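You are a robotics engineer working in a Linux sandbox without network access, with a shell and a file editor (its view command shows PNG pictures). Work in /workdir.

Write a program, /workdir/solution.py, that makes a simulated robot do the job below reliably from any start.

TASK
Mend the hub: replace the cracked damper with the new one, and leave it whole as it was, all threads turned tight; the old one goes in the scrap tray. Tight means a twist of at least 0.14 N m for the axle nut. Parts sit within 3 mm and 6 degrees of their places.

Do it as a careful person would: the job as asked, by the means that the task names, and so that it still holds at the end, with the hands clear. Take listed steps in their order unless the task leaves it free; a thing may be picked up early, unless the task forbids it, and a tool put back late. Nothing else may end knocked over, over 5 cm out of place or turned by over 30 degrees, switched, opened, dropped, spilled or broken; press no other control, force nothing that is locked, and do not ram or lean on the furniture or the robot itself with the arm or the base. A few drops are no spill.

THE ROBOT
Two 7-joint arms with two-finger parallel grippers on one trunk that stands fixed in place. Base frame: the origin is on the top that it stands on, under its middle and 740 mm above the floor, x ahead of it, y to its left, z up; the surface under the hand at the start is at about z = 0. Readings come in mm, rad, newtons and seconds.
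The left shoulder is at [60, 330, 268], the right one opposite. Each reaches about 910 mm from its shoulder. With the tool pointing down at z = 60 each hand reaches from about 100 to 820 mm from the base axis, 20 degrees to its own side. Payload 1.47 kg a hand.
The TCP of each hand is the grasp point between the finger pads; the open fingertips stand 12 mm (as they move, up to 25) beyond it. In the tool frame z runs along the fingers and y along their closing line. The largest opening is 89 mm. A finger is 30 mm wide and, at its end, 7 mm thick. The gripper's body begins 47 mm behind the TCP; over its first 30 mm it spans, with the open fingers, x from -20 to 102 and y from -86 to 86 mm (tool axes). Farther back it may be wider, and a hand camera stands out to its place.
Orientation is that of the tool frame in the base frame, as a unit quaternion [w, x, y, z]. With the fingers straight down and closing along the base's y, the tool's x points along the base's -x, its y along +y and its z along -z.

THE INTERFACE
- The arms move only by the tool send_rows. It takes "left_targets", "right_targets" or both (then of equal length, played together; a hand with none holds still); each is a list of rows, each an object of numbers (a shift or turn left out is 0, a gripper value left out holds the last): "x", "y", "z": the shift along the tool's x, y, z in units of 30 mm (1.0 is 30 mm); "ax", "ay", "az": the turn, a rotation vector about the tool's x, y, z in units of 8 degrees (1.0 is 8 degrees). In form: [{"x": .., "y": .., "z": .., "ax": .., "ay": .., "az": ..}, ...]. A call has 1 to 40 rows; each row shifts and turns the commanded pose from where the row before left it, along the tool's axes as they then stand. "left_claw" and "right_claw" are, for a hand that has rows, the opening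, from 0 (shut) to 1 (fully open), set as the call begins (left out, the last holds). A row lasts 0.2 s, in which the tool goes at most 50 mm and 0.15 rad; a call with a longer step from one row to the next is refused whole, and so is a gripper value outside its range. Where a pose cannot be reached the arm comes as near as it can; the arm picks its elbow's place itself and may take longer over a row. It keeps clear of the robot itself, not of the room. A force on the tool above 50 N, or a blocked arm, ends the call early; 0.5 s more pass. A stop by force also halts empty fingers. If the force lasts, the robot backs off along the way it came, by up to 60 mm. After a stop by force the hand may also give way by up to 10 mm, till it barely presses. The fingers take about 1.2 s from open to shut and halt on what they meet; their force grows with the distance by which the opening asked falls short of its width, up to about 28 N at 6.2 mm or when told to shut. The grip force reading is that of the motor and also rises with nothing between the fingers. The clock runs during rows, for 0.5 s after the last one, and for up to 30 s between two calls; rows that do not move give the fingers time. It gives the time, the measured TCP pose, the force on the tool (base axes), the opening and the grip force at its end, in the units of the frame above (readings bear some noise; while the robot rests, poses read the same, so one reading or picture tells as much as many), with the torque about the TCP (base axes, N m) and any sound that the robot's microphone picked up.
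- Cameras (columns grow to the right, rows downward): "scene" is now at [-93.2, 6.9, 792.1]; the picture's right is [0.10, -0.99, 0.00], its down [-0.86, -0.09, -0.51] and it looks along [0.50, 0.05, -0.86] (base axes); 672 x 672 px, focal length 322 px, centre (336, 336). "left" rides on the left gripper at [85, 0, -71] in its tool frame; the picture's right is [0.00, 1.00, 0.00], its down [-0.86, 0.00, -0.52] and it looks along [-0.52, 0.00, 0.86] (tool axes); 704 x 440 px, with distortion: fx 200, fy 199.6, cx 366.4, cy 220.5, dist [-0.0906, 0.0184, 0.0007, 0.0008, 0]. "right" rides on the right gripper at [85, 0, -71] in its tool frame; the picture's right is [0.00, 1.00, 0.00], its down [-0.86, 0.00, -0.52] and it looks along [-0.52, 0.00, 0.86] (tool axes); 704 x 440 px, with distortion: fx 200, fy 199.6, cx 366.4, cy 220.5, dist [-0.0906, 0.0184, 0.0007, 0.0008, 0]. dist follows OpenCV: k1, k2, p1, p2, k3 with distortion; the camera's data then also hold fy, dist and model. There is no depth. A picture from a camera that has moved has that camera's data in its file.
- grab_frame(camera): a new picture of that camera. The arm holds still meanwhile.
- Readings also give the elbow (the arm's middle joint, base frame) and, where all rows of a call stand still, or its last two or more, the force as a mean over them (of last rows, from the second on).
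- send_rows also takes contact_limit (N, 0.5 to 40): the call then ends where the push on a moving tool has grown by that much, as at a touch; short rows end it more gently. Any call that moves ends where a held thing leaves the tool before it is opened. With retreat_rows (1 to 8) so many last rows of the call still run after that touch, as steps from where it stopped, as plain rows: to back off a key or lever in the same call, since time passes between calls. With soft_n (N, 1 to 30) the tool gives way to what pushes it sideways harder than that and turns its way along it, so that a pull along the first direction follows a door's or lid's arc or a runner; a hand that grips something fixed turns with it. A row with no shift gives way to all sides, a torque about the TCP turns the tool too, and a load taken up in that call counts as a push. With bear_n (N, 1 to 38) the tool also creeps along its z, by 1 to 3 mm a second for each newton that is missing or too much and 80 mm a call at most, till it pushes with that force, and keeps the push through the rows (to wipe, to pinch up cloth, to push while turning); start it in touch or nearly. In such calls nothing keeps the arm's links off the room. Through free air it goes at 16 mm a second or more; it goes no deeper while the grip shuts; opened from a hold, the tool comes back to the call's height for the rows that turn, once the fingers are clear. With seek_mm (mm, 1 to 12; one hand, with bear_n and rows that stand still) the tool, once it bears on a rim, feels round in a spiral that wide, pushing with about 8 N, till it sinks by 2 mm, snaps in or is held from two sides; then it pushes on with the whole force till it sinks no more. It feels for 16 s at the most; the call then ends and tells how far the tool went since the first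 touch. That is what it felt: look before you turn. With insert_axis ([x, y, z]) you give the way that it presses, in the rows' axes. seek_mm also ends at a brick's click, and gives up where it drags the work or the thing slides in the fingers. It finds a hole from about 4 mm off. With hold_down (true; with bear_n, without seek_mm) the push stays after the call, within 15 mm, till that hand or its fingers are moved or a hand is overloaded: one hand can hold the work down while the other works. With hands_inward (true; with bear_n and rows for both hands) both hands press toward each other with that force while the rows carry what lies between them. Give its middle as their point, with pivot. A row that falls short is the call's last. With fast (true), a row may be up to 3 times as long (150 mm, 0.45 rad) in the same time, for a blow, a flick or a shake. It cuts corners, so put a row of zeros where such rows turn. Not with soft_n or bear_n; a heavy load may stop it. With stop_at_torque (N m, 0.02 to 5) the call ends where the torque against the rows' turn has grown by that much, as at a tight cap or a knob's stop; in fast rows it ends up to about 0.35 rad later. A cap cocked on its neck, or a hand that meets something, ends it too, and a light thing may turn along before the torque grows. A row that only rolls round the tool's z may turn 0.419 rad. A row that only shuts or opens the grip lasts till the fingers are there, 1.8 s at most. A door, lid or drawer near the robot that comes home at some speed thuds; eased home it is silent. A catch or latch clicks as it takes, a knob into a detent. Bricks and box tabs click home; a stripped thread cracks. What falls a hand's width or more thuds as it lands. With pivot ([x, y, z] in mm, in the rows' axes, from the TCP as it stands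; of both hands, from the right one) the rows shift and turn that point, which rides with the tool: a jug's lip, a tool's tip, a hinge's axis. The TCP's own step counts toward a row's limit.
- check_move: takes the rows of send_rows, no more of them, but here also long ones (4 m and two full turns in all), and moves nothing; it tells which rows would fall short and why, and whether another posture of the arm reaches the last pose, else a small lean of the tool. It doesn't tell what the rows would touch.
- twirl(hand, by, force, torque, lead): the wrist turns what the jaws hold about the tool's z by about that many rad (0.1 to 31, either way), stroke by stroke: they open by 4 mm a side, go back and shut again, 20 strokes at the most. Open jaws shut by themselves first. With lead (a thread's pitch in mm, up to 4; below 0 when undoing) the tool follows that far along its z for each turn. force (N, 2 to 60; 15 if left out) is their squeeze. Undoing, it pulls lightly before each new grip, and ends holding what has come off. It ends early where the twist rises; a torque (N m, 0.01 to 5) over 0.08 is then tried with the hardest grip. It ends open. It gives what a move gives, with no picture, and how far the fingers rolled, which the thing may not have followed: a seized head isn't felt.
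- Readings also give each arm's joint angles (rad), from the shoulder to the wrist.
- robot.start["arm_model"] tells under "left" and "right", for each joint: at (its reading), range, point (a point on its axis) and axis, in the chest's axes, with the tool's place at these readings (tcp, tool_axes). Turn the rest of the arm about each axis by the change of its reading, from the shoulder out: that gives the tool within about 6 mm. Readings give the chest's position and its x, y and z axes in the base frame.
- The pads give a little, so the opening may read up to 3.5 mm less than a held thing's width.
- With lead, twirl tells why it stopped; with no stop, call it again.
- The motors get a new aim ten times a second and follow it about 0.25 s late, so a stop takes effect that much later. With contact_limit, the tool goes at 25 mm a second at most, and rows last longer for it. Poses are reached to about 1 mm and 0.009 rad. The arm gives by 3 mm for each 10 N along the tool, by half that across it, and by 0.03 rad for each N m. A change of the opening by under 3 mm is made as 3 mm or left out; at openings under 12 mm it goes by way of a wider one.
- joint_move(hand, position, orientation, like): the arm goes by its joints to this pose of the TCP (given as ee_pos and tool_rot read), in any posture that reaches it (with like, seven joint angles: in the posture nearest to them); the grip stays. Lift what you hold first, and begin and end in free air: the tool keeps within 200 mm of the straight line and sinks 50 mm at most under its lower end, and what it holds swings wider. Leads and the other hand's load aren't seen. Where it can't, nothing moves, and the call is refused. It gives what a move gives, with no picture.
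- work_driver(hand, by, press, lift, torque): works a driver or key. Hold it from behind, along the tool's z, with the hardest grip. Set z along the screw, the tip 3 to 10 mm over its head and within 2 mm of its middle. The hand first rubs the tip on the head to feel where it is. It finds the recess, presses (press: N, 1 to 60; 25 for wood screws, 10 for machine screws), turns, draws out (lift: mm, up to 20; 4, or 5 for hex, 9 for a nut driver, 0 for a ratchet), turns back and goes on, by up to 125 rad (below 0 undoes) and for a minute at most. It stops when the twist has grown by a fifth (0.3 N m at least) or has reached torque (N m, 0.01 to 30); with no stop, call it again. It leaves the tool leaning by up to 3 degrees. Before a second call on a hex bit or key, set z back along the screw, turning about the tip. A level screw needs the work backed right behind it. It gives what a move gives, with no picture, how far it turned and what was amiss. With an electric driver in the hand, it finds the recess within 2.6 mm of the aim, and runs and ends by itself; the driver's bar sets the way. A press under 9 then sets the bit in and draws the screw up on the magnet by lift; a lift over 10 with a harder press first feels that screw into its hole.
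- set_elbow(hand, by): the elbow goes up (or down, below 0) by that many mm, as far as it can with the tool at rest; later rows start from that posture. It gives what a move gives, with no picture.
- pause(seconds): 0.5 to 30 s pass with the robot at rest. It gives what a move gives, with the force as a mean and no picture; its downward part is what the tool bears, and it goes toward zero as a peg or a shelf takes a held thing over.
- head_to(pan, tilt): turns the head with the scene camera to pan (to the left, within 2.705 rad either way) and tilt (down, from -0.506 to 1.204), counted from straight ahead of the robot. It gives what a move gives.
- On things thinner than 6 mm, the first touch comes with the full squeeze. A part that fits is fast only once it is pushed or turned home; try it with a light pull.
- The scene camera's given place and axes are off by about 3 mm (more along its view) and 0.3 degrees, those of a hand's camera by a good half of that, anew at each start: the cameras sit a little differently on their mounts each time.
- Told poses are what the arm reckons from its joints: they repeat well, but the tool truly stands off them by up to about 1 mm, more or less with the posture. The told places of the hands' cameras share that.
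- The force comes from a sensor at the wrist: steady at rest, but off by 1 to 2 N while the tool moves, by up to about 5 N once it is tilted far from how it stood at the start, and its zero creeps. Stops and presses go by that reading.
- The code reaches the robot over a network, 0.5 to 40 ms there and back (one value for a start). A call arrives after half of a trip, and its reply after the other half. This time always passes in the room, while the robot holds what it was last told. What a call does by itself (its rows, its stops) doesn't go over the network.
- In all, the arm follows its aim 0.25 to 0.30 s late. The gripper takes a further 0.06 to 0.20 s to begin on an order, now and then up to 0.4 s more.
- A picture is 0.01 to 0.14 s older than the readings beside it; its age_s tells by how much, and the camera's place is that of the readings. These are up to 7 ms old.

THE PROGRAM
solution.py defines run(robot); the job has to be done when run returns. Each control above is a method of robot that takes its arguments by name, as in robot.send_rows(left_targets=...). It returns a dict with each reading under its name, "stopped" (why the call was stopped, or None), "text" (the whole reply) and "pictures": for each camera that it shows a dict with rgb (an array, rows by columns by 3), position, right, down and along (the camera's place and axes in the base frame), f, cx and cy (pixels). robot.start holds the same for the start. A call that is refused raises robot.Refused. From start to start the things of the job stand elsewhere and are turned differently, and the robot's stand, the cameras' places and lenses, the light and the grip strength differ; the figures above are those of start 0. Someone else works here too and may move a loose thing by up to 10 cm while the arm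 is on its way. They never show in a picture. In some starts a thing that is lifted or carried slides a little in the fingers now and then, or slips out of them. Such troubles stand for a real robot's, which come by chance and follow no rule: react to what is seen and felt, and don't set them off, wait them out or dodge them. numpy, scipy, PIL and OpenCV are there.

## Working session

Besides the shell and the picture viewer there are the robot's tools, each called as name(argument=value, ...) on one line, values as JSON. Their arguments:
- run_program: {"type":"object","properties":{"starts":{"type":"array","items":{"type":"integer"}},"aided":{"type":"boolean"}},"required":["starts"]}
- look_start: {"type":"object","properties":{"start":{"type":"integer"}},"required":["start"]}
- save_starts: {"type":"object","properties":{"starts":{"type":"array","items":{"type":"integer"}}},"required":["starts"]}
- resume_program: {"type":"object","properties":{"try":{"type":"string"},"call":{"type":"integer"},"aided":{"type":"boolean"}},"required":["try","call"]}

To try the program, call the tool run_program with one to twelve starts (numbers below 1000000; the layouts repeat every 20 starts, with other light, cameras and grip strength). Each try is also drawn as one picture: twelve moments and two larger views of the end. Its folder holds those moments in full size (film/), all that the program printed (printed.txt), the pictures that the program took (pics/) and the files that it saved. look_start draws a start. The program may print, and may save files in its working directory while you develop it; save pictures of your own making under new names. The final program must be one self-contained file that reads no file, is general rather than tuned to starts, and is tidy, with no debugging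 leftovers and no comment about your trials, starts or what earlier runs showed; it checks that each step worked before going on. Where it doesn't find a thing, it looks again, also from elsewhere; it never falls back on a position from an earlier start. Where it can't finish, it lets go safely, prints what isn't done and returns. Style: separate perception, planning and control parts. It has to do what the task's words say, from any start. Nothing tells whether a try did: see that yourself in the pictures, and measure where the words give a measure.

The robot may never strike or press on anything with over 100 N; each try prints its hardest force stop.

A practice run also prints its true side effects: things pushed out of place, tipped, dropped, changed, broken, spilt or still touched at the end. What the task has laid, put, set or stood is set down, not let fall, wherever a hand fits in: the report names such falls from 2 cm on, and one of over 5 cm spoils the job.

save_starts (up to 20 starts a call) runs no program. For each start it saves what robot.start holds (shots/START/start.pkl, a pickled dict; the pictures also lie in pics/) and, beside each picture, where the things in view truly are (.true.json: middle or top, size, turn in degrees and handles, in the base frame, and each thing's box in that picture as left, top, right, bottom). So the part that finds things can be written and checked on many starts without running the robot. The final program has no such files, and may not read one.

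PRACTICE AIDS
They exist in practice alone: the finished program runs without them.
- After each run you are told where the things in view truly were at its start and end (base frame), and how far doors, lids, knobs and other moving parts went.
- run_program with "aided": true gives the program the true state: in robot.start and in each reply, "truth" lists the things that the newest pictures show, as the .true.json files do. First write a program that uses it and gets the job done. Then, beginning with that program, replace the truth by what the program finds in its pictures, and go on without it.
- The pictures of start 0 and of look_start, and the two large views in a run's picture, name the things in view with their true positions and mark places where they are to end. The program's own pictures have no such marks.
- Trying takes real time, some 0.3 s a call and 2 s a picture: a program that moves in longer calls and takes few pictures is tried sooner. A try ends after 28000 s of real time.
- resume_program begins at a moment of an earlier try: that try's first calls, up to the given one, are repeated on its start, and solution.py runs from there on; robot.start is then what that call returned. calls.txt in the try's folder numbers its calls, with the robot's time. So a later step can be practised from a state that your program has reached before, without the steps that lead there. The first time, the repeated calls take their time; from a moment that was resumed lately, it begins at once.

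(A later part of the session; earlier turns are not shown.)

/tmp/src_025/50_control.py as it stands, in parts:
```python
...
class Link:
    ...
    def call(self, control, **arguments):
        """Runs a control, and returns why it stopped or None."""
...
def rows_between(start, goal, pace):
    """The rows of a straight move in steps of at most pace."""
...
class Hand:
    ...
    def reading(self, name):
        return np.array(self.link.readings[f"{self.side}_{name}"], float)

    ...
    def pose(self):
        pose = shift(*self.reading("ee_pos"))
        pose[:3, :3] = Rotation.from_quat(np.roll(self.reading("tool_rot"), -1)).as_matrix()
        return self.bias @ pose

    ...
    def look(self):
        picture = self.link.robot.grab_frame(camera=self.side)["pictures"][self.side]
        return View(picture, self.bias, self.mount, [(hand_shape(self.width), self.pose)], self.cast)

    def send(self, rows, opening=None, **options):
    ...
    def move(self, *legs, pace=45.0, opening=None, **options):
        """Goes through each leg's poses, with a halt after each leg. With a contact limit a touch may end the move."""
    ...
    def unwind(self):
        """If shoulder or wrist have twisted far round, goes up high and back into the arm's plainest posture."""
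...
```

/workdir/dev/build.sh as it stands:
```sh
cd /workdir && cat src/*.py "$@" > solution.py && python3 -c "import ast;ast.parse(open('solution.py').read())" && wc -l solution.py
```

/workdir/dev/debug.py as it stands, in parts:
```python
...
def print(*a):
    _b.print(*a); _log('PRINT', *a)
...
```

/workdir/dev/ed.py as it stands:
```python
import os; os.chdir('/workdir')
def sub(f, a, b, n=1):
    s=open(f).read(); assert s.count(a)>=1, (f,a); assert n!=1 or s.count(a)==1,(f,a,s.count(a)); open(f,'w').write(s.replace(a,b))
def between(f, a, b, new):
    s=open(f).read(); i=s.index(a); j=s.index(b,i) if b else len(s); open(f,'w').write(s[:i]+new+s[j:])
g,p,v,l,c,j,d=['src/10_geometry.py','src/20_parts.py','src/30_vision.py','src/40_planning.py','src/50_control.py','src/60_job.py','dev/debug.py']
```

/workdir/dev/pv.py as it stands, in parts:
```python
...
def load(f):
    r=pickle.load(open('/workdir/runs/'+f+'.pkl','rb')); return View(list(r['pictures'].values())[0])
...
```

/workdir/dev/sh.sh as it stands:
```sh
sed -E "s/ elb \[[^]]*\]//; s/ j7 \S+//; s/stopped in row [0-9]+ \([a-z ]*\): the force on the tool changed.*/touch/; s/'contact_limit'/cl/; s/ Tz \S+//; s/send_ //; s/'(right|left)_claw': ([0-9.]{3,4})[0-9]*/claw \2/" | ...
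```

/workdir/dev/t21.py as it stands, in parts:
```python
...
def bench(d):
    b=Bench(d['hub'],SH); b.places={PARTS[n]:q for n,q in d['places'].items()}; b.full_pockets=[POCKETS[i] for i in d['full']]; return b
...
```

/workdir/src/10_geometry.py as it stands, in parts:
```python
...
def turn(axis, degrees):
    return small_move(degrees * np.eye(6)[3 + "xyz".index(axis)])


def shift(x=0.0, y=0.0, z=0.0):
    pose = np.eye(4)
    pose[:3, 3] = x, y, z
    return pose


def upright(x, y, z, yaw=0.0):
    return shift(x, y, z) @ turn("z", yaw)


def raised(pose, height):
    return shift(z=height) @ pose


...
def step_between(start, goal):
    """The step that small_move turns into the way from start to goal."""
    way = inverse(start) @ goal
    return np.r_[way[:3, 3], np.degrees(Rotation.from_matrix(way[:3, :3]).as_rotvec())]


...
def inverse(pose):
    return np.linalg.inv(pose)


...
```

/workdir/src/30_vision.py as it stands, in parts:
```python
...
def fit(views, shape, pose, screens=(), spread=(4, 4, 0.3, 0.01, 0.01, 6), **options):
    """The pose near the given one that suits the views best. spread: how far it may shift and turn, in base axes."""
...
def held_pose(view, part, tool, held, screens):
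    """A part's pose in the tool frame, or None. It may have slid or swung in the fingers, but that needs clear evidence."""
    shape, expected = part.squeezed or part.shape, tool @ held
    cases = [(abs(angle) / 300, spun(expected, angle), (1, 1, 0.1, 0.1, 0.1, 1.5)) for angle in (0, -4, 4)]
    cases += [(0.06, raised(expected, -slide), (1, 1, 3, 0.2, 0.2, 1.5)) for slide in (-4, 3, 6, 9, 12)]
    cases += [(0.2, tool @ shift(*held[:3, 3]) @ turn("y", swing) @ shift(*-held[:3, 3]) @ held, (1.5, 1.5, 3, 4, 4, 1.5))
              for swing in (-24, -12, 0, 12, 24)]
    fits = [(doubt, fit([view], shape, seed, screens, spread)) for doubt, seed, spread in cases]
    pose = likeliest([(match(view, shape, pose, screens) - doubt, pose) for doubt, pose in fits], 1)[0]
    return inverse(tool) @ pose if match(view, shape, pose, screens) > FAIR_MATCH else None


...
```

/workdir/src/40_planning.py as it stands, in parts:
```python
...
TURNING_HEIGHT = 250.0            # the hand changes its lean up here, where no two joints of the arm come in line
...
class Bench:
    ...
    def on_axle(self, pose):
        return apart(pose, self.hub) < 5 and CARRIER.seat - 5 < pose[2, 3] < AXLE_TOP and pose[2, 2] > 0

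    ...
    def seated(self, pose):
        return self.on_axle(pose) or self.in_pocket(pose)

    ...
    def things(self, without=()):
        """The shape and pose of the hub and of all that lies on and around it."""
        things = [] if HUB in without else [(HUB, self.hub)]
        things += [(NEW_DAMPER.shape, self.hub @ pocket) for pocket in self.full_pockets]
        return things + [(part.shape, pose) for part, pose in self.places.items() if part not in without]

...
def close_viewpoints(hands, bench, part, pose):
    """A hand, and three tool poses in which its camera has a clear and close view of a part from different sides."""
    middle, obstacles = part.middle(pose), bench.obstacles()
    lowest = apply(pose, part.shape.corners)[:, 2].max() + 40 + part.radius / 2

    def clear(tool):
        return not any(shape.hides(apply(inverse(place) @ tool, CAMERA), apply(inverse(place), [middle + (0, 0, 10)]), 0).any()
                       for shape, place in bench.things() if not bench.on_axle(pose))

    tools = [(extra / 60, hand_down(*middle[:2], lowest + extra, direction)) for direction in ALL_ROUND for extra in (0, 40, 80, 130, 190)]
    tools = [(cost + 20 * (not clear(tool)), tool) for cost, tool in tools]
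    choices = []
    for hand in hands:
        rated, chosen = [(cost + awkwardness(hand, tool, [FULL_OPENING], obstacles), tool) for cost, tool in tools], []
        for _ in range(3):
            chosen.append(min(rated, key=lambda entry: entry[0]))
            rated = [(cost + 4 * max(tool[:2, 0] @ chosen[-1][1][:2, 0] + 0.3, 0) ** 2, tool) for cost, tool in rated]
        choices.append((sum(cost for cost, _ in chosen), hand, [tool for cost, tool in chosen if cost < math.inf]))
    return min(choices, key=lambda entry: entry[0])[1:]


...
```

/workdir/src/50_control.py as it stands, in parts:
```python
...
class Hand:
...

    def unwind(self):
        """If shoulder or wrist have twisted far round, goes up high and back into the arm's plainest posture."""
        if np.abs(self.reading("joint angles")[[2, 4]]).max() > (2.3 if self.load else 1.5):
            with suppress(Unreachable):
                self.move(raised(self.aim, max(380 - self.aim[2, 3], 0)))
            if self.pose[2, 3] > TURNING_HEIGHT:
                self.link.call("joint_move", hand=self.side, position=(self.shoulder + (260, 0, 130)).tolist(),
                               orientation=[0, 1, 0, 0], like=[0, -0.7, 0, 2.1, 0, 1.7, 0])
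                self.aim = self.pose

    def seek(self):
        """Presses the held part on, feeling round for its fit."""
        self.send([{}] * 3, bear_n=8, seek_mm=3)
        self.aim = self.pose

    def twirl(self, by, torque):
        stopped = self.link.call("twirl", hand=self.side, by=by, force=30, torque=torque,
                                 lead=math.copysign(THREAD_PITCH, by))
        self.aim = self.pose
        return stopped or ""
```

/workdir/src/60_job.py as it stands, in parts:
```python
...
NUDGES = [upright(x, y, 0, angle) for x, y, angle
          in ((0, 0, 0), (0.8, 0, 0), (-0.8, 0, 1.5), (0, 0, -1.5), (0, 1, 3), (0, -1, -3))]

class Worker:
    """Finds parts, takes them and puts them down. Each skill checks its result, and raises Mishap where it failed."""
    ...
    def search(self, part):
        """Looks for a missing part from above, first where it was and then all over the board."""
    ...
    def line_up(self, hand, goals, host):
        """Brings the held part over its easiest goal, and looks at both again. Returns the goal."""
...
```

resume_program(try="026_start54", call=115)

```text
start 54: the program ran to its end; ended at 585 s after 175 calls; force stops 0; side effects: hub damper is still touched; picture: runs/027_start54/film.png
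truly, at the start (base frame, mm): damper middle [366.0, 28.0, 24.0], turned -7.0 degrees; sprocket carrier middle [284.0, -155.0, 119.0], turned -90.0 degrees; axle collar middle [284.0, -155.0, 156.0], turned -90.0 degrees; axle washer middle [284.0, -155.0, 166.0], turned -90.0 degrees; axle nut middle [284.0, -155.0, 174.0], turned -90.0 degrees; scrap tray top [372.0, 175.0, 16.0], turned -90.0 degrees; wheel hub middle [284.0, -155.0, 98.0], turned -90.0 degrees; scrap tray middle [372.0, 175.0, 26.0], turned -90.0 degrees; hub board middle [352.0, -155.0, 10.0], turned -90.0 degrees
truly, at the end (base frame, mm): damper middle [256.0, -184.0, 141.0], turned -139.0 degrees; damper middle [312.0, -183.0, 100.0], turned -45.0 degrees; damper middle [312.0, -127.0, 100.0], turned 45.0 degrees; damper middle [256.0, -127.0, 100.0], turned 135.0 degrees; sprocket carrier middle [339.0, -344.0, 40.0], turned -89.0 degrees; axle collar middle [443.0, -139.0, 21.0], turned -89.0 degrees; axle washer middle [332.0, -485.0, 20.0], turned -119.0 degrees; axle nut middle [445.0, -197.0, 19.0], turned 60.0 degrees; cracked damper middle [372.0, 178.0, 28.0], turned -91.0 degrees; scrap tray top [372.0, 175.0, 16.0], turned -90.0 degrees; wheel hub middle [284.0, -155.0, 98.0], turned -90.0 degrees; hub board middle [352.0, -155.0, 10.0], turned -90.0 degrees; blue work t-shirt middle [318.0, 393.0, 43.0], its own corners (two of the hem, then the upper outer ends) [[434.0, 359.0, 2.0], [364.0, 501.0, 2.0], [314.0, 471.0, 9.0], [343.0, 351.0, 1.0]], the middle of its top edge [251.0, 497.0, 5.0], 12% lying open; yellow bullet plug middle [224.0, 616.0, 6.0], turned -180.0 degrees; green bullet plug middle [260.0, 646.0, 6.0], turned -180.0 degrees; scrap tray middle [372.0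, 175.0, 26.0], turned -90.0 degrees
```

```bash
cd /workdir; cat runs/027*/map.txt | sed -E 's/ +/ /g'
```

```text
(0, 0, 0) at [ 0.6 0.5 0.9 0.2 -0.1 -0.2] dF [0.6 0.3 2.4] dT [-0.01 -0.03 -0.01] held [-1.3 -0.1 -0.7 -0. 0.1 0.3]
(0.5, 0, 0) at [-0.1 -0.2 0.9 0. 0.2 0.4] dF [0.5 0.2 1.8] dT [-0.04 0.01 0. ] held [-1.1 -0.3 -0.7 -0. 0.1 0.4]
(-0.5, 0, 0) at [-0.5 0.2 0.6 -0.1 0. -0.2] dF [ 0.2 -0.1 1.8] dT [0.04 0.06 0. ] held [-1.3 -0.1 -0.7 -0. 0.1 0.4]
(1, 0, 0) at [ 1.1 0.4 0.7 -0. 0.1 -0.2] dF [ 1.1 -0.1 2.3] dT [-0.06 0. 0. ] held [-0.9 0. -0.7 -0. 0.2 0.3]
(-1, 0, 0) at [-1. -0.3 0.5 -0.1 0.2 -0.2] dF [0.4 0.1 2.6] dT [ 0.02 -0.01 0. ] held [-1.6 0.1 -0.7 0. 0.2 0.4]
(1.5, 0, 0) at [ 1.2 -0.4 0.6 -0. -0.2 0.2] dF [ 0.9 -0.2 2.1] dT [-0.04 0.08 0. ] held [-1.3 -0.3 -0.7 0. 0.2 0.3]
(-1.5, 0, 0) at [-1.2 0.2 16.2 -0. -0.2 -0.2] dF [ 1.2 -0.4 1.6] dT [-0.06 0.04 0.02] held [-0.9 0. -0.7 0. 0.2 0.2]
(2, 0, 0) at [ 1.1 -0.3 0.7 -0. 0.5 0.3] dF [-2.3 -0.3 1.9] dT [ 0. 0.1 -0.02] held [-1.2 -0.3 -0.7 0. 0.2 0.4]
(-2, 0, 0) at [-1. -0. 15.2 -0.1 -0.2 -0.1] dF [3.7 0.6 3.2] dT [-0.01 -0.01 -0.01] held [-1.9 -0.2 -0.6 0. 0.2 0.4]
(2.5, 0, 0) at [0.9 0.1 2.2 0.1 0.4 0.2] dF [-0.1 -0.2 1.8] dT [ 0.02 -0.04 0. ] held [-2.1 -0.1 -0.6 0. 0.3 0.3]
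(-2.5, 0, 0) at [-1.4 0.5 15.9 0.2 -0.3 -0.3] dF [0.4 0.3 1.9] dT [-0.01 0.04 0. ] held [-2.3 -0.1 -0.5 0. 0.3 0.3]
(3, 0, 0) at [ 2.1 0.1 8.8 -0. 0.5 0.4] dF [-0.1 0. 1.4] dT [0.04 0.04 0.02] held [-2.8 -0.1 -0.5 0. 0.3 0.5]
(0, 0.5, 0) at [ 0.6 0.7 2.7 -0.2 0. -0.2] dF [0. 0.3 2.4] dT [ 0.03 0.03 -0.01] held [-3.2 0.1 -0.5 0. 0.3 0.3]
(0, -0.5, 0) at [ 0.2 -0.5 2.7 0.3 -0.1 0.3] dF [0. 3. 1.8] dT [-0.01 -0.02 0. ] held [-2.6 -0.4 -0.4 -0. 0.3 0.8]
(0, 1, 0) at [ 0.3 0.6 2.1 -0.1 -0.1 -0.3] dF [-0.6 0.1 3. ] dT [ 0.01 0.02 -0.01] held [-2.6 -0.4 -0.4 -0. 0.3 0.4]
(0, -1, 0) at [ 0.5 -0.3 8.1 -0.2 0.3 0.3] dF [-0.4 -1. 0.4] dT [ 0.07 -0.01 0. ] held [-2.5 -0.2 -0.4 -0. 0.4 0.3]
(0, 1.5, 0) at [-0.9 1.9 19.3 0.4 -0.2 -0.2] dF [ 0.1 -0.1 0. ] dT [ 0.03 0.01 -0.01] held [-2.5 -0.2 -0.3 -0. 0.4 0.3]
(0, -1.5, 0) at [ 0.2 -1.1 17.6 -0. 0.3 0.3] dF [-0.4 0.1 0.5] dT [0.1 0.01 0. ] held [-1.8 0.1 -0.3 -0. 0.4 0.3]
(0, 2, 0) at [-0.4 1.3 18.8 -0.2 -0.1 -0.1] dF [0.4 0.9 2.2] dT [-0.06 0.04 0. ] held [-2.4 -0.3 -0.3 0. 0.4 0.4]
(0, -2, 0) at [ 0.3 -0.9 16.3 0.2 -0. -0.2] dF [0.8 0.6 2.6] dT [0.04 0.05 0. ] held [-1.3 -0.2 -0.4 0. 0.4 0.3]
(0, 0, 2) at [-0.4 -0.1 16. 0.1 0. 2. ] dF [ 0.6 -0. 2.1] dT [ 0.01 -0.01 -0.02] held [-1.5 -0.4 -0.4 0. 0.5 0.5]
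(0, 0, -2) at [ 0.3 -0.1 15.8 -0.2 -0.1 -1.8] dF [0.4 0.1 3. ] dT [-0.06 0.04 -0.05] held [-1.3 -0. -0.4 0. 0.5 0.3]
(0, 0, 4) at [-0.7 -0.3 16.9 -0.3 0.2 3.8] dF [ 0.6 -0.2 1.6] dT [ 0.02 -0.05 -0.01] held [-1.6 -0.2 -0.4 -0. 0.5 0.4]
(0, 0, -4) at [-0.1 0.1 16.5 0.3 0.1 -4. ] dF [-0.1 0.2 0.1] dT [-0.03 -0.01 0. ] held [-1.4 -0.1 -0.4 -0. 0.5 0.4]
```

```bash
cd /workdir; cat > dev/e17.py <<'EOF'

RESUME = ('026_start54', 115)
class Done(BaseException): pass
def _put(self, hand, goals, host=None):
    out = open('map.txt', 'w')
    offs = [(0, 1.5, 0), (-2, 0, 0), (0, -1.5, 0), (0, 0, 2.5), (3.5, 0, 0), (-1.5, 1.5, -2)]
    for mode in ('wiggle', 'seek'):
      for x, y, a in offs:
        goal = self.line_up(hand, goals, host); load = hand.load
        v = hand.look(); e0 = hand.pose @ load.pose; sw = step_between(e0, fit([v], load.part.squeezed, e0, self.bench.things(), (3, 3, 4, 3, 3, 3)))
        tool = goal @ upright(x, y, 0, a) @ inverse(load.pose)
        clear = raised(tool, 31)
        hand.move(clear)
        hand.move(raised(tool, -8), pace=3, contact_limit=4)
        e = step_between(goal, hand.pose @ load.pose); t0 = hand.link.readings['clock']; s = ''
        if e[2] > 4:
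            if mode == 'seek':
                s = hand.send([{}] * 3, bear_n=4, seek_mm=2); hand.aim = hand.pose
            else:
                start = hand.pose @ load.pose; rows = []; at = hand.pose
                for k in range(1, 37):
                    r = 2.0 * min(k / 18, 1, (36 - k) / 3); ph = k * 2 * math.pi / 9
                    nxt = start @ upright(r * math.cos(ph), r * math.sin(ph), 0, r * math.sin(ph * 0.4)) @ inverse(load.pose)
                    rows += rows_between(at, nxt, 45); at = nxt
                s = hand.send(rows, bear_n=3); hand.aim = hand.pose
        e2 = step_between(goal, hand.pose @ load.pose)
        _b.print(mode, (x, y, a), 'free', sw.round(1), 'at', e.round(1), '->', e2.round(1), 'F', hand.reading('contact_force'), round(hand.link.readings['clock'] - t0), (s or '')[:150], 'held', step_between(inverse(load.grip.tool), load.pose).round(1), file=out); out.flush()
        hand.move(raised(hand.aim, clear[2, 3] + 10 - hand.aim[2, 3]), pace=8)
    raise Done
Worker.put = _put
_run1 = run
def run(robot):
    try: _run1(robot)
    except Done: pass
EOF
sh dev/build.sh dev/debug.py dev/e17.py
```

```text
1780 solution.py
```

resume_program(try="026_start54", call=115)

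```text
start 54: the program ran to its end; ended at 551 s after 90 calls; force stops 0; side effects: hub damper is still touched; picture: runs/028_start54/film.png
truly, at the start (base frame, mm): damper middle [366.0, 28.0, 24.0], turned -7.0 degrees; sprocket carrier middle [284.0, -155.0, 119.0], turned -90.0 degrees; axle collar middle [284.0, -155.0, 156.0], turned -90.0 degrees; axle washer middle [284.0, -155.0, 166.0], turned -90.0 degrees; axle nut middle [284.0, -155.0, 174.0], turned -90.0 degrees; scrap tray top [372.0, 175.0, 16.0], turned -90.0 degrees; wheel hub middle [284.0, -155.0, 98.0], turned -90.0 degrees; scrap tray middle [372.0, 175.0, 26.0], turned -90.0 degrees; hub board middle [352.0, -155.0, 10.0], turned -90.0 degrees
truly, at the end (base frame, mm): damper middle [256.0, -183.0, 138.0], turned -137.0 degrees; damper middle [313.0, -183.0, 100.0], turned -45.0 degrees; damper middle [313.0, -127.0, 100.0], turned 45.0 degrees; damper middle [256.0, -127.0, 100.0], turned 135.0 degrees; sprocket carrier middle [339.0, -344.0, 40.0], turned -89.0 degrees; axle collar middle [443.0, -139.0, 21.0], turned -89.0 degrees; axle washer middle [332.0, -485.0, 20.0], turned -119.0 degrees; axle nut middle [445.0, -197.0, 19.0], turned 60.0 degrees; cracked damper middle [372.0, 178.0, 28.0], turned -91.0 degrees; scrap tray top [372.0, 175.0, 16.0], turned -90.0 degrees; wheel hub middle [284.0, -155.0, 98.0], turned -90.0 degrees; hub board middle [352.0, -155.0, 10.0], turned -90.0 degrees; blue work t-shirt middle [318.0, 393.0, 43.0], its own corners (two of the hem, then the upper outer ends) [[434.0, 359.0, 2.0], [364.0, 501.0, 2.0], [314.0, 471.0, 9.0], [343.0, 351.0, 1.0]], the middle of its top edge [251.0, 497.0, 5.0], 12% lying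 open; yellow bullet plug middle [224.0, 616.0, 6.0], turned -180.0 degrees; green bullet plug middle [260.0, 646.0, 6.0], turned -180.0 degrees; red bullet plug middle [152.0, 616.0, 6.0], turned -180.0 degrees
```

```bash
cd /workdir; cat runs/028*/map.txt | sed -E 's/ +/ /g'
```

```text
wiggle (0, 1.5, 0) free [-0.3 -0.1 0.4 -0. 1. 0. ] at [ 0.1 0.5 16.1 -0.3 0.1 -0.1] -> [-0.2 0.4 3.7 -0.1 0.1 0.1] F [-2.7 2.3 1.3] 8 held [-0.3 -0.3 -0.9 0. -0.3 0.2]
wiggle (-2, 0, 0) free [ 0.9 0.1 -0.4 -0.1 -2.6 -0. ] at [-2.2 0.8 17.6 0.3 0. -0. ] -> [-1.9 0.4 4.1 0.2 -0.2 -0. ] F [-1. 0.2 -0.3] 8 held [ 0. -0.1 -0.9 0. -0.4 0.2]
wiggle (0, -1.5, 0) free [ 1.1 0.1 -0.2 0.1 -5. -0.3] at [-0.7 -0.5 17. 0.1 0.3 -0. ] -> [-0.6 -0.6 1.4 0.1 0.3 0.2] F [-0.4 -4.6 7.5] 8 held [ 0.3 -0.3 -1. 0. -0.4 0.5]
wiggle (0, 0, 2.5) free [ 0.4 -0. 0. -0.3 -2.1 -0.1] at [-0.4 -0.1 14.8 0. -0. 2.1] -> [-0.8 -0.3 7.1 -0.1 0.2 2.4] F [0.7 0.1 2.7] 8 held [ 0.1 -0.3 -1. 0. -0.4 0.3]
wiggle (3.5, 0, 0) free [ 0.1 0. 0.3 0.1 -1.4 0. ] at [ 3.2 -0.2 16.6 -0.1 0.1 -0. ] -> [ 2.8 -0.4 16.5 0. 0.1 -0.2] F [1.3 0.8 2.7] 8 held [-1.6 -0. 1.7 0. -0.5 -0. ]
wiggle (-1.5, 1.5, -2) free [ 0.4 -0. 0.2 0.2 -2.8 0.2] at [-1.1 2. 21.7 -0. -0.2 -1.9] -> [-1.9 0.1 13. -0.4 0.2 -1.8] F [-1.8 3.5 1.4] 8 held [-1.3 -0.1 1.7 0. -0.5 -0.1]
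seek (0, 1.5, 0) free [ 0.5 -0.1 0.1 -0.1 -2.9 0.1] at [ 0.5 2.4 21.6 0.1 -0.2 -0.1] -> [-0.7 0.2 2.7 -0.4 0.3 0.7] F [0.3 0.7 1. ] 7 stopped in row 3 (right hand): it sank and bears again, or is held from two sides; the commanded pose is now the measured one held [-1.2 0.1 1.7 0. -0.5 -0.1]
seek (-2, 0, 0) free [-0.5 -0.1 0.5 0. 0.3 -0.1] at [-2.4 0.4 2.6 -0. -0. 0.1] -> [-2.4 0.4 2.6 -0. -0. 0.1] F [-0.7 -0.4 1.2] 0 held [-1.2 -0. 1.8 0. -0.5 0. ]
seek (0, -1.5, 0) free [-0.5 0.1 0.5 -0. 0.7 -0.1] at [-0.3 -1.4 18.9 -0. -0. 0.1] -> [-0.7 -0.4 2.2 0.1 0.2 -0.7] F [0.1 0.2 0.6] 4 stopped in row 3 (right hand): it sank and bears again, or is held from two sides; the commanded pose is now the measured one held [-1.7 -0.4 1.8 0. -0.5 0. ]
seek (0, 0, 2.5) free [-0.6 -0. 0.4 -0. 1.1 -0.2] at [-0.7 -0.3 17.5 0. 0.1 2.3] -> [-1.7 -0.4 2.9 -0.3 0.6 1.8] F [0. 0.7 0.7] 5 stopped in row 3 (right hand): it sank and bears again, or is held from two sides; the commanded pose is now the measured one held [-1.6 -0.3 1.8 0. -0.5 0. ]
seek (3.5, 0, 0) free [ 0.1 0.1 0.2 0.1 -1.1 -0.2] at [ 3.1 0.1 16.4 0.2 -0.2 0.1] -> [ 6. -0.8 16.7 -0.1 0.7 0.2] F [ 4. -1.8 3.2] 17 held [-1.5 -0.3 1.8 0. -0.5 -0. ]
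seek (-1.5, 1.5, -2) free [ 1.5 0.1 -0.1 -0.1 -6.5 -0.3] at [-1.5 0.5 20.8 -0.4 -0.1 -1.6] -> [-2.5 -0.1 5. 0.8 0.5 -1.3] F [-0.3 0.4 0.6] 4 stopped in row 3 (right hand): it sank and bears again, or is held from two sides; the commanded pose is now the measured one held [-1.1 -0.4 1.8 0. -0.5 0.2]
```

```bash
cd /workdir; grep -E "send_ r|set_e r|joint r|twirl r|=====" runs/026_start54/log.txt | sed -E "s/ +/ /g; s/F \[[^]]*\] Tz [-0-9.]+ w [0-9.]+//; s/STOP.*//; s/\{[^}]*\}//; s/ \. send_ r//" | awk '{k=""; f=0; for(i=1;i<=NF;i++){if($i=="J")f=i}; if(f){k=int($(f+1)*2) " " int($(f+2)*2) " " int($(f+3)*2)} else k=$0; if(k!=p)print; p=k}' | cut -c1-130 | head -60; grep -h -B3 -A1 "joint" runs/026_start5[07]/log.txt | sed -E "s/ +/ /g; s/F \[[^]]*\] Tz [-0-9.]+ w [0-9.]+//; s/\{[^}]*\}//" | cut -c1-150; python3 - <<'EOF'
import pickle
d=pickle.load(open('/workdir/runs/026_start54/state0115.pkl','rb')); print(d['model']['right']['range'])
EOF
```

```text
[0] ===== find the hub
[3] . set_e r 0  (329.7,-212.6,400.7 h180.0 t0.2)  J 1.0 -0.6 -0.4 2.1 -0.2 1.7 -2.5 ez 532 
[8] 24 (309.5,-460.2,331.3 h0.0 t0.2)  J -0.1 -0.7 -0.3 2.3 -0.2 1.5 -0.3 ez 524 
[40] 14  (283.0,-155.4,215.3 h147.8 t0.2)  J 0.8 -0.7 -0.1 2.6 -0.1 1.1 -1.9 ez 532 
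[44] 14  (216.3,-207.6,215.5 h37.9 t0.0)  J 0.3 -1.1 0.3 2.8 0.2 1.4 -0.3 ez 448 
[47] 14  (284.4,-154.9,215.0 h-72.0 t0.1)  J -0.3 -0.9 0.8 2.6 0.6 1.4 1.3 ez 470 
[51] 14  (284.0,-155.0,214.9 h38.4 t0.3)  J 0.1 -0.7 0.4 2.6 0.3 1.2 -0.3 ez 519 
[51] ===== take off the axle nut
[55] 6  (284.0,-154.7,240.1 h60.4 t0.1)  J 0.2 -0.7 0.3 2.6 0.2 1.3 -0.6 ez 522 
[56] 4 (284.2,-155.4,231.6 h30.7 t0.1)  J 0.1 -0.7 0.5 2.6 0.3 1.3 -0.2 ez 516 
[111] . twirl r 0  (283.7,-155.7,196.8 h177.4 t0.3)  J 1.5 -0.9 -0.7 2.7 -0.6 1.2 -1.9 ez 491 ['fingers rolled: -12.008', 'strokes
[116] 16 (284.3,-155.2,196.9 h57.2 t0.2)  J 1.0 -0.7 -0.3 2.7 -0.2 1.1 -0.1 ez 529 
[168] . twirl r 0  (283.7,-155.7,198.9 h-154.6 t0.3)  J 1.5 -0.9 -0.8 2.7 -0.6 1.3 -2.4 ez 481 ['fingers rolled: -12.008', 'stroke
[172] 16 (283.8,-155.0,198.6 h85.4 t0.3)  J 1.1 -0.7 -0.4 2.7 -0.3 1.1 -0.6 ez 528 
[225] . twirl r 0  (283.6,-155.4,200.7 h-126.9 t0.3)  J 1.8 -1.1 -0.9 2.6 -0.8 1.5 -2.7 ez 426 ['fingers rolled: -12.008', 'stroke
[231] 24 (284.5,-155.1,200.7 h52.9 t0.1)  J 1.1 -0.7 -0.4 2.7 -0.3 1.1 -0.0 ez 525 
[241] . twirl r 0  (284.1,-157.0,206.3 h-96.8 t0.2)  J 2.0 -1.4 -0.9 2.6 -0.9 1.7 -3.0 ez 354 
[252] 40 (429.7,-193.2,226.5 h-30.4 t0.2)  J 1.1 -0.3 -0.7 2.3 -0.2 1.1 1.1 ez 559 
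[260] ===== take off the washer
[264] 17  (283.9,-155.1,230.0 h30.3 t0.2)  J 1.3 -0.8 -0.6 2.6 -0.4 1.3 0.5 ez 506 
[271] . set_e r 0  (283.6,-155.3,216.7 h30.1 t0.2)  J 0.8 -0.7 -0.1 2.6 -0.1 1.2 0.2 ez 532 
[275] 20 (331.3,-487.4,81.0 h0.1 t0.3)  J 0.4 -0.4 -1.0 2.8 -0.5 0.7 -0.1 ez 550 
[280] 13  (331.0,-484.5,40.2 h0.6 t0.3)  J 0.5 -0.2 -1.1 2.8 -0.4 0.5 -0.2 ez 560 
[282] 3 (330.4,-484.3,85.2 h0.6 t0.4)  J 0.3 -0.4 -0.9 2.8 -0.5 0.7 -0.1 ez 549 
[282] ===== take off the collar
[286] 15  (283.3,-155.9,221.4 h30.1 t0.1)  J 0.8 -0.7 -0.1 2.6 -0.1 1.2 0.2 ez 531 
[296] 15 (442.3,-139.5,63.2 h29.9 t0.3)  J 0.6 0.1 -0.2 2.4 0.0 0.6 -0.1 ez 550 
[301] ===== take off the sprocket carrier
[304] 11  (285.0,-155.2,200.9 h0.0 t0.2)  J 0.6 -0.6 0.0 2.7 0.0 1.1 0.6 ez 535 
[316] 17 (339.3,-344.1,97.2 h0.1 t0.2)  J 0.4 -0.5 -0.5 2.9 -0.3 0.7 0.2 ez 548 
[319] 7  (338.4,-344.1,76.1 h0.0 t0.4)  J 0.4 -0.4 -0.5 2.9 -0.3 0.6 0.2 ez 555 
[322] 3 (338.5,-344.1,121.0 h0.5 t0.2)  J 0.4 -0.6 -0.5 2.8 -0.3 0.8 0.2 ez 541 
[322] ===== find the cracked damper
[326] 14  (284.4,-240.7,225.4 h90.4 t0.3)  J 0.9 -0.9 -0.4 2.7 -0.3 1.3 -0.8 ez 482 
[326] ===== put the cracked damper in the tray
[328] . set_e r 0  (284.4,-240.4,225.0 h90.2 t0.2)  J 0.6 -0.9 -0.2 2.7 -0.2 1.3 -1.0 ez 497 
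[330] 12 (310.0,-460.4,329.5 h0.1 t0.3)  J -0.0 -0.7 -0.3 2.3 -0.2 1.5 -0.2 ez 521 
[364] 8  (245.1,-192.8,166.8 h45.0 t0.2)  J 0.5 -0.9 0.1 2.9 0.1 1.1 -0.2 ez 500 
[376] 22 (373.9,161.9,92.2 h90.6 t0.2)  J 0.7 0.6 0.3 1.7 -0.2 0.9 -0.4 ez 491 
[383] ===== fit the new damper
[387] 12  (379.9,26.0,90.9 h172.4 t0.3)  J 0.2 0.3 0.6 2.2 -0.2 0.7 -2.0 ez 539 
[400] 27 (245.7,-194.7,163.5 h45.5 t0.3)  J -0.0 -1.0 0.6 2.9 0.5 1.2 -0.6 ez 463 
[415] 13  (247.7,-191.6,141.1 h46.4 t0.3)  J 0.0 -0.9 0.6 2.9 0.5 1.1 -0.6 ez 477 
[416] 4 (247.6,-191.8,166.2 h46.4 t0.3)  J 0.0 -1.0 0.6 2.9 0.5 1.2 -0.6 ez 470 
[420] 13  (247.3,-192.6,140.8 h43.7 t0.4)  J 0.0 -0.9 0.6 2.9 0.6 1.1 -0.6 ez 474 
[422] 4 (246.6,-193.0,166.2 h43.7 t0.4)  J 0.0 -1.0 0.6 2.9 0.5 1.2 -0.6 ez 466 
[426] 13  (247.6,-193.6,140.7 h48.2 t0.2)  J 0.1 -0.9 0.6 2.9 0.5 1.1 -0.6 ez 479 
[427] 4 (247.8,-193.4,166.1 h48.2 t0.2)  J 0.1 -1.0 0.5 2.9 0.5 1.2 -0.6 ez 472 
[432] 13  (245.8,-191.6,140.6 h41.9 t0.3)  J 0.1 -0.9 0.6 2.9 0.5 1.1 -0.5 ez 476 
[433] 4 (246.2,-191.4,166.0 h41.9 t0.3)  J 0.0 -1.0 0.6 2.9 0.5 1.2 -0.5 ez 469 
[437] 18 (403.7,3.1,81.8 h42.1 t0.5)  J -0.1 0.4 0.9 2.2 -0.5 0.8 0.4 ez 525 
[440] 11  (403.9,3.1,46.8 h42.1 t0.5)  J -0.1 0.5 0.8 2.2 -0.6 0.7 0.4 ez 511 
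[443] 3 (403.6,1.5,92.2 h41.9 t0.5)  J -0.1 0.4 0.9 2.2 -0.4 0.8 0.3 ez 530 
[446] 12  (283.2,-240.2,224.2 h89.9 t0.6)  J -0.0 -0.9 0.3 2.7 0.3 1.3 -1.5 ez 489 
[446] ===== fit the new damper
[449] 12 (309.2,-461.3,330.1 h-0.6 t0.1)  J -0.7 -0.7 0.2 2.3 0.1 1.5 -0.6 ez 527 
[546] 15  (402.6,3.5,90.7 h41.9 t0.2)  J -0.2 0.4 1.0 2.2 -0.5 0.8 0.4 ez 523 
[550] 8  (403.2,3.0,45.9 h41.9 t0.2)  J -0.1 0.5 0.9 2.2 -0.6 0.7 0.5 ez 505 
[553] 3 (403.6,3.7,63.3 h41.9 t0.3)  J -0.2 0.5 1.0 2.2 -0.6 0.8 0.5 ez 511 
[558] 19 (245.8,-194.3,163.5 h45.0 t0.2)  J -0.0 -1.0 0.6 2.9 0.6 1.2 -0.6 ez 459 
[390] plan (275.9,110.4,12.0 h-132.1 t0.0) ('right', '(266.5,100.0,46.3 h47.9 t0.0)', 70.0, 1.55)
[392] . set_e l 0  (326.2,261.4,95.9 h90.6 t0.3)  J -2.4 0.5 2.6 2.9 -0.4 0.8 2.1 ez 545 STOP out of reach ['left : row 1']
[394] . send_ l 7 (325.1,262.6,380.1 h90.5 t0.3)  J -2.3 0.7 2.8 2.2 -0.2 1.7 2.1 ez 518 
[398] . joint l 0  (320.0,330.3,397.9 h-0.1 t0.2)  J -0.0 -0.7 0.0 2.1 0.0 1.7 -0.0 ez 527 
[400] . send_ l 4 (309.7,459.2,329.5 h-0.1 t0.3)  J -0.1 -0.7 -0.3 2.3 -0.2 1.5 -0.3 ez 524 
--
[700] look 67 left (261.4,-275.7,121.5 h-2.2 t0.3)
[700] find sprocket carrier near (261.4,-275.7,12.5 h-2.4 t0.0) 30 -> None 
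[704] . send_ l 6 (261.3,-273.8,347.4 h-2.6 t0.1)  J -1.7 -0.9 2.3 0.4 0.7 1.9 1.1 ez 414 STOP out of reach ['left : row 6 (row 6: the arm is stretche
[707] . joint l 0  (320.4,330.0,398.0 h-0.2 t0.0)  J -0.0 -0.7 0.0 2.1 0.0 1.7 -0.0 ez 527 
[708] . send_ l 4 (309.0,459.2,329.9 h0.3 t0.3)  J -0.1 -0.7 -0.3 2.3 -0.2 1.5 -0.3 ez 524 
--
[496] . send_ r 3 (414.1,10.4,87.4 h59.9 t0.3)  J -1.3 -0.6 2.0 2.1 0.8 0.9 -0.8 ez 492 
[496] saved state at call 146 step 7
[498] . send_ r 7 (413.4,11.0,379.9 h60.0 t0.4)  J -1.1 -0.4 1.6 1.5 0.4 1.6 -0.6 ez 538 
[501] . joint r 0  (320.0,-329.8,397.5 h0.1 t0.2)  J -0.0 -0.7 0.0 2.1 0.0 1.7 -0.0 ez 527 
[502] . send_ r 4 (310.9,-461.1,330.9 h-0.5 t0.1)  J -0.1 -0.7 -0.3 2.3 -0.2 1.5 -0.3 ez 524 
[[-3.05433, 3.05433], [-2.02458, 2.05949], [-3.05433, 3.05433], [-0.05236, 3.15905], [-3.05433, 3.05433], [-1.65806, 3.10669], [-3.05433, 3.05433]]
```

```bash
cd /workdir; grep -n -B3 -m1 "joint_move" runs/026_start54/calls.txt | cut -c1-200; tail -5 runs/026_start54/calls.txt | cut -c1-200; cat > dev/e18.py <<'EOF'

def run(robot):
    import pickle
    robot.start['arm_model'] = pickle.load(open('/workdir/runs/026_start54/state0115.pkl', 'rb'))['model']
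    w = Worker(robot); hand, left = w.hands
    J = lambda: ' '.join(f'{v:5.1f}' for v in hand.reading('joint angles')) + ' ' + str(hand.pose[:3, 3].round())
    print(J())
    def jm(p):
        try:
            hand.link.call('joint_move', hand='right', position=list(map(float, p)), orientation=[0, 1, 0, 0], like=[0, -.7, 0, 2.1, 0, 1.7, 0]); hand.aim = hand.pose
            print('ok', p, J()); return True
        except Mishap as m: print('refused', p, m)
    if jm((320, -330, 398)): return
    hand.move(shift(*(np.array((320, -330, 398)) - hand.aim[:3, 3])) @ hand.aim); print(J())
    for p in ((320, -330, 398), (380, -330, 398), (380, -330, 330), (420, -400, 330)):
        if jm(p): return
EOF
sh dev/build.sh dev/e18.py
```

```text
325 885.0 s send_rows
326 885.9 s set_elbow
327 886.7 s send_rows
328 887.6 s set_elbow
329 888.3 s send_rows
1650 solution.py
```

```bash
cd /workdir; grep -E "^3[01][0-9] " runs/026_start54/calls.txt | tr '\n' ';'
```

```text
300 854.7 s send_rows;301 854.8 s grab_frame;302 857.7 s send_rows;303 859.3 s send_rows;304 860.5 s send_rows;305 864.8 s send_rows;306 864.8 s grab_frame;307 866.0 s send_rows;308 868.0 s send_rows;309 869.4 s send_rows;310 871.2 s set_elbow;311 872.8 s send_rows;312 874.1 s set_elbow;313 874.8 s send_rows;314 875.9 s set_elbow;315 876.6 s send_rows;316 877.6 s set_elbow;317 878.3 s send_rows;318 879.2 s set_elbow;319 880.0 s send_rows;
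```

resume_program(try="026_start54", call=311)

```text
start 54: the program ran to its end; ended at 874 s after 6 calls; force stops 0; side effects: hub damper is still touched; picture: runs/029_start54/film.png
truly, at the start (base frame, mm): damper middle [366.0, 28.0, 24.0], turned -7.0 degrees; sprocket carrier middle [284.0, -155.0, 119.0], turned -90.0 degrees; axle collar middle [284.0, -155.0, 156.0], turned -90.0 degrees; axle washer middle [284.0, -155.0, 166.0], turned -90.0 degrees; axle nut middle [284.0, -155.0, 174.0], turned -90.0 degrees; scrap tray top [372.0, 175.0, 16.0], turned -90.0 degrees; wheel hub middle [284.0, -155.0, 98.0], turned -90.0 degrees; scrap tray middle [372.0, 175.0, 26.0], turned -90.0 degrees; hub board middle [352.0, -155.0, 10.0], turned -90.0 degrees
truly, at the end (base frame, mm): damper middle [331.0, -320.0, 376.0], turned -135.0 degrees; damper middle [313.0, -183.0, 100.0], turned -45.0 degrees; damper middle [312.0, -127.0, 100.0], turned 45.0 degrees; damper middle [256.0, -127.0, 100.0], turned 135.0 degrees; sprocket carrier middle [339.0, -344.0, 40.0], turned -89.0 degrees; axle collar middle [443.0, -139.0, 21.0], turned -89.0 degrees; axle washer middle [332.0, -485.0, 20.0], turned -119.0 degrees; axle nut middle [445.0, -197.0, 19.0], turned 60.0 degrees; cracked damper middle [372.0, 178.0, 28.0], turned -91.0 degrees; scrap tray top [372.0, 175.0, 16.0], turned -90.0 degrees; blue work t-shirt middle [318.0, 393.0, 43.0], its own corners (two of the hem, then the upper outer ends) [[434.0, 359.0, 2.0], [364.0, 501.0, 2.0], [314.0, 471.0, 9.0], [343.0, 351.0, 1.0]], the middle of its top edge [251.0, 497.0, 5.0], 12% lying open; yellow bullet plug middle [224.0, 616.0, 6.0], turned -180.0 degrees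; green bullet plug middle [260.0, 646.0, 6.0], turned -180.0 degrees; red bullet plug middle [152.0, 616.0, 6.0], turned -180.0 degrees; wheel hub middle [284.0, -155.0, 98.0], turned -90.0 degrees; scrap tray middle [372.0, 175.0, 26.0], turned -90.0 degrees
 -1.6   1.0   2.7   2.2  -0.4   1.8   0.4 [ 247. -192.  380.]
refused (320, -330, 398) the robot refused a call: it found no way there; nothing moved
 -1.7   1.1   2.6   2.1  -0.6   2.0   0.1 [ 320. -330.  398.]
refused (320, -330, 398) the robot refused a call: it found no way there; nothing moved
refused (380, -330, 398) the robot refused a call: it found no way there; nothing moved
refused (380, -330, 330) the robot refused a call: it found no way there; nothing moved
refused (420, -400, 330) the robot refused a call: it found no way there; nothing moved
```

```bash
cd /workdir; python3 - <<'EOF'
s=open('dev/e18.py').read()
s=s[:s.index("    if jm((320")]+'''    for p in ((440, -50, 400), (520, -50, 380)):
        hand.move(shift(*(np.array(p) - hand.aim[:3, 3])) @ hand.aim); print(J())
        if jm((320, -330, 398)): return
        if jm(p): return
        hand.link.call('set_elbow', hand='right', by=200); hand.aim = hand.pose; print(J())
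        if jm((320, -330, 398)): return
'''
open('dev/e18.py','w').write(s)
EOF
sh dev/build.sh dev/e18.py
```

```text
1652 solution.py
```

resume_program(try="026_start54", call=311)

```text
start 54: the program ran to its end; ended at 877 s after 3 calls; force stops 0; side effects: hub damper is still touched; picture: runs/030_start54/film.png
truly, at the start (base frame, mm): damper middle [366.0, 28.0, 24.0], turned -7.0 degrees; sprocket carrier middle [284.0, -155.0, 119.0], turned -90.0 degrees; axle collar middle [284.0, -155.0, 156.0], turned -90.0 degrees; axle washer middle [284.0, -155.0, 166.0], turned -90.0 degrees; axle nut middle [284.0, -155.0, 174.0], turned -90.0 degrees; scrap tray top [372.0, 175.0, 16.0], turned -90.0 degrees; wheel hub middle [284.0, -155.0, 98.0], turned -90.0 degrees; scrap tray middle [372.0, 175.0, 26.0], turned -90.0 degrees; hub board middle [352.0, -155.0, 10.0], turned -90.0 degrees
truly, at the end (base frame, mm): damper middle [454.0, -49.0, 378.0], turned -180.0 degrees; damper middle [313.0, -183.0, 100.0], turned -45.0 degrees; damper middle [312.0, -127.0, 100.0], turned 45.0 degrees; damper middle [256.0, -127.0, 100.0], turned 135.0 degrees; sprocket carrier middle [339.0, -344.0, 40.0], turned -89.0 degrees; axle collar middle [443.0, -139.0, 21.0], turned -89.0 degrees; axle washer middle [332.0, -485.0, 20.0], turned -119.0 degrees; axle nut middle [445.0, -197.0, 19.0], turned 60.0 degrees; cracked damper middle [372.0, 178.0, 28.0], turned -91.0 degrees; scrap tray top [372.0, 175.0, 16.0], turned -90.0 degrees; blue work t-shirt middle [318.0, 393.0, 43.0], its own corners (two of the hem, then the upper outer ends) [[434.0, 359.0, 2.0], [364.0, 501.0, 2.0], [314.0, 471.0, 9.0], [343.0, 351.0, 1.0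]], the middle of its top edge [251.0, 497.0, 5.0], 12% lying open; yellow bullet plug middle [224.0, 616.0, 6.0], turned -180.0 degrees; green bullet plug middle [260.0, 646.0, 6.0], turned -180.0 degrees; red bullet plug middle [152.0, 616.0, 6.0], turned -180.0 degrees; wheel hub middle [284.0, -155.0, 98.0], turned -90.0 degrees; hub board middle [352.0, -155.0, 10.0], turned -90.0 degrees
 -1.6   1.0   2.7   2.2  -0.4   1.8   0.4 [ 247. -192.  380.]
 -1.2  -0.0   1.8   1.5   0.0   1.6  -0.2 [442. -52. 400.]
refused (320, -330, 398) the robot refused a call: it found no way there; nothing moved
ok (440, -50, 400)  -0.2   0.0   0.9   1.5  -0.0   1.6   0.6 [440. -50. 400.]
```

```bash
cd /workdir; python3 - <<'EOF'
exec(open('/workdir/dev/ed.py').read())
between(c,"    def unwind(self):","    def twirl",'''    def unwind(self):
        """If shoulder or wrist have twisted far round, takes the plainest posture again, high up where the upper arm stands upright."""
        if np.abs(self.reading("joint angles")[[2, 4]]).max() > (2.3 if self.load else 1.5):
            inward = -np.sign(self.shoulder[1])
            place = self.shoulder + (380, 280 * inward, 130)
            with suppress(Unreachable):
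                self.move(raised(self.aim, max(380 - self.aim[2, 3], 0)))
            if self.pose[2, 3] > TURNING_HEIGHT:
                with suppress(Unreachable):
                    self.move(shift(*place - self.aim[:3, 3]) @ self.aim)
                with suppress(Mishap):
                    self.link.call("joint_move", hand=self.side, position=place.tolist(), orientation=[0, 1, 0, 0],
                                   like=[0.63 * inward, 0, 0, 1.5, 0, 1.6, 0])
                self.aim = self.pose

    def seek(self, force, width):
        """Presses the held part on, feeling round for its fit. Returns how far it sank."""
        height = self.pose[2, 3]
        self.send([{}] * 3, bear_n=force, seek_mm=width)
        self.aim = self.pose
        return height - self.pose[2, 3]

''')
sub(v,'''    cases += [(0.2, tool @ shift(*held[:3, 3]) @ turn("y", swing) @ shift(*-held[:3, 3]) @ held, (1.5, 1.5, 3, 4, 4, 1.5))
              for swing in (-24, -12, 0, 12, 24)]
''','''    cases += [(0.03 if part.squeezed else 0.2, tool @ shift(*held[:3, 3]) @ turn("y", swing) @ shift(*-held[:3, 3]) @ held,
               (1.5, 1.5, 3, 4, 4, 1.5)) for swing in (-24, -12, 0, 12, 24)]
''')
sub(v,'''It may have slid or swung in the fingers, but that needs clear evidence."""''','''It may have slid or swung in the fingers, but that needs clear evidence.

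    A soft part swings readily.
    """''')
EOF
grep -h -A3 "'seek_mm'" runs/02[0-6]*/log.txt | grep -E "seek_mm|contact_limit" | wc -l
python3 - <<'EOF'
import re,glob
for f in sorted(glob.glob('/workdir/runs/02[0-6]*/log.txt')+glob.glob('/workdir/runs/01[5-9]*/log.txt')):
    L=open(f).read().split('\n'); step=''
    for i,l in enumerate(L):
        if '=====' in l: step=l.split('=====')[1]
        if 'seek_mm' in l and 'seek_mm' not in L[i-1]:
            z=lambda s: float(re.search(r'\(([-\d.]+),([-\d.]+),([-\d.]+) h',s)[3]); zs=[z(L[i-1])]; k=i
            while 'seek_mm' in L[k]: zs.append(z(L[k])); k+=1
            if len(zs)>2 or 'claw' not in L[k]: print(f.split('/')[-2],step[-14:],zs,'home' if 'claw' in L[k] else 'lift')
EOF
```

```text
44
026_start51 rocket carrier [160.3, 160.2, 160.1, 160.0] lift
```

```bash
cd /workdir; awk '/===== refit the sprocket/{f=1} /===== refit the collar/{f=0} f' runs/026_start51/log.txt | sed -E "s/ +/ /g; s/'contact_limit'/cl/; s/ J .* ez [0-9]+//" | cut -c1-190 | tail -22; python3 - <<'EOF'
import re,glob,collections
C=collections.defaultdict(list)
for f in sorted(glob.glob('/workdir/runs/02[0-6]*/log.txt')):
    L=open(f).read().split('\n'); step=''; part=None; zs=[]
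    for i,l in enumerate(L):
        m=re.search(r'held (.*) exp',l)
        if m: part=m[1]
        if '=====' in l: step=l.split('=====')[1]
        if part and 'refit' in step and ('contact_limit' in l or 'seek_mm' in l): zs.append(('s' if 'seek' in l else '')+str(round(float(re.search(r'\(([-\d.]+),([-\d.]+),([-\d.]+) h',l)[3]))))
        if 'claw' in l and part:
            if zs: C[part].append('>'.join(zs))
            part=None; zs=[]
for k,v in C.items(): print(k,collections.Counter(v).most_common())
EOF
```

```text
[426] . send_ r 3 (336.2,-343.6,92.5 h-0.3 t0.1) F [-0.2, 0.2, -7.4] Tz 0.0 w 47.3 
[429] . send_ r 15 (283.0,-153.9,262.3 h0.0 t0.3) F [-0.3, -0.2, -7.0] Tz 0.0 w 47.3 
[429] look 43 right (283.2,-155.3,262.2 h0.0 t0.3)
[429] held sprocket carrier exp (283.2,-155.5,199.5 h0.3 t0.2) -> (283.4,-155.2,199.5 h0.5 t0.1) m 0.72 
[429] hub False (283.1,-157.2,0.0 h0.7 t0.0) m 0.69 []
[431] . send_ r 1 (282.2,-156.0,253.1 h0.0 t0.3) F [-0.4, 0.3, -7.1] Tz 0.0 w 47.3 
[438] . send_ r 36 {cl: 10.8} (283.1,-155.9,160.3 h0.0 t0.2) F [-0.3, 0.9, -5.3] Tz 0.0 w 47.3 STOP stopped in row 35 (right hand): the force on the tool changed by as much as was asked; the
[444] . send_ r 3 {'bear_n': 8, 'seek_mm': 3} (282.1,-155.3,160.2 h-0.1 t0.6) F [1.7, -0.1, -4.7] Tz 0.0 w 47.3 STOP stopped in row 3 (right hand): it sank and bears again, or is held from t
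[452] . send_ r 3 {'bear_n': 8, 'seek_mm': 3} (282.3,-155.7,160.1 h0.2 t0.4) F [2.0, 1.6, -4.3] Tz -0.01 w 47.3 STOP stopped in row 3 (right hand): it sank and bears again, or is held from t
[469] . send_ r 3 {'bear_n': 8, 'seek_mm': 3} (283.4,-156.2,160.0 h0.1 t0.5) F [1.4, 5.6, -4.7] Tz -0.02 w 47.3 ['the right tool went since the first touch: [1.1, -0.5, -0.3]']
[472] . send_ r 13 (283.1,-156.9,262.0 h0.0 t0.8) F [-0.1, 0.1, -7.0] Tz 0.0 w 47.3 
[473] . send_ r 2 (283.0,-156.8,261.6 h0.6 t0.5) F [0.0, 0.2, -7.1] Tz 0.0 w 47.3 
[473] look 44 right (283.2,-158.2,261.5 h0.6 t0.5)
[473] held sprocket carrier exp (283.0,-157.8,198.8 h1.0 t0.4) -> (283.0,-157.6,193.8 h1.4 t0.3) m 0.64 
[473] hub False (283.1,-157.3,0.0 h0.9 t0.0) m 0.68 []
[475] . send_ r 1 (283.9,-157.1,257.0 h0.1 t0.8) F [0.3, 0.3, -6.8] Tz 0.0 w 47.3 
[483] . send_ r 36 {cl: 10.8} (283.0,-156.2,160.2 h0.1 t0.7) F [2.5, 3.9, -6.1] Tz 0.0 w 47.3 STOP stopped in row 36 (right hand): the force on the tool changed by as much as was asked; the 
[485] . send_ r 1 {'right_claw': 0.7191011235955056} (283.0,-156.2,160.2 h0.1 t0.8) F [0.1, 0.2, -0.3] Tz 0.01 w 64.1 
[487] . send_ r 3 (283.1,-157.2,205.1 h0.1 t0.7) F [0.0, 0.0, -0.3] Tz 0.0 w 64.1 
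[487] look 45 right (283.3,-158.6,205.0 h0.1 t0.7)
[487] hub True (282.9,-156.9,0.0 h0.9 t0.0) m 0.65 []
[487] confirm sprocket carrier near (282.9,-156.9,92.0 h0.9 t0.0) -> (282.9,-156.9,92.0 h0.8 t0.0) m 0.68 tint [0.01 0.02] 
sprocket carrier [('156', 15), ('157', 6), ('155', 3), ('161', 1), ('158', 1), ('154', 1), ('160>s160>s160>s160>160', 1)]
collar [('176', 7), ('211>s176', 6), ('175', 5), ('210>s175', 4), ('209>s175', 2), ('210>s176', 2), ('211>s175', 1), ('210>s174', 1)]
washer [('186', 8), ('185', 7), ('202>s185', 3), ('204>s186', 2), ('203>s185', 2), ('190', 2), ('204>s185', 1), ('184', 1), ('203>s184', 1), ('206>s188', 1)]
axle nut [('202', 7), ('209>s202', 6), ('203', 4), ('204', 2), ('210>s204', 2), ('210>s203', 2), ('209>s203', 2), ('208>s202', 2), ('216>s208', 1)]
```

```bash
cd /workdir; python3 - <<'EOF'
exec(open('/workdir/dev/ed.py').read())
sub(j,'''        for _ in range(3):
            if bench.on_axle(goal) and hand.pose[2, 3] > tool[2, 3] + 2:
                hand.seek()
''','''        while bench.seated(goal) and hand.pose[2, 3] > tool[2, 3] + 2:
            if (hand.seek(8, 3) if bench.on_axle(goal) else hand.seek(4, 2)) < 1.5:
                break
''')
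sub(j,"((0, 0, 0), (0.8, 0, 0), (-0.8, 0, 1.5), (0, 0, -1.5), (0, 1, 3), (0, -1, -3))]","((0, 0, 0), (1, 0, 0), (-1.5, 0, 1.5), (0, 0, -1.5), (1, 1, 3), (0, -1, -3))]")
EOF
sh dev/build.sh dev/debug.py dev/drop.py
```

```text
1783 solution.py
```

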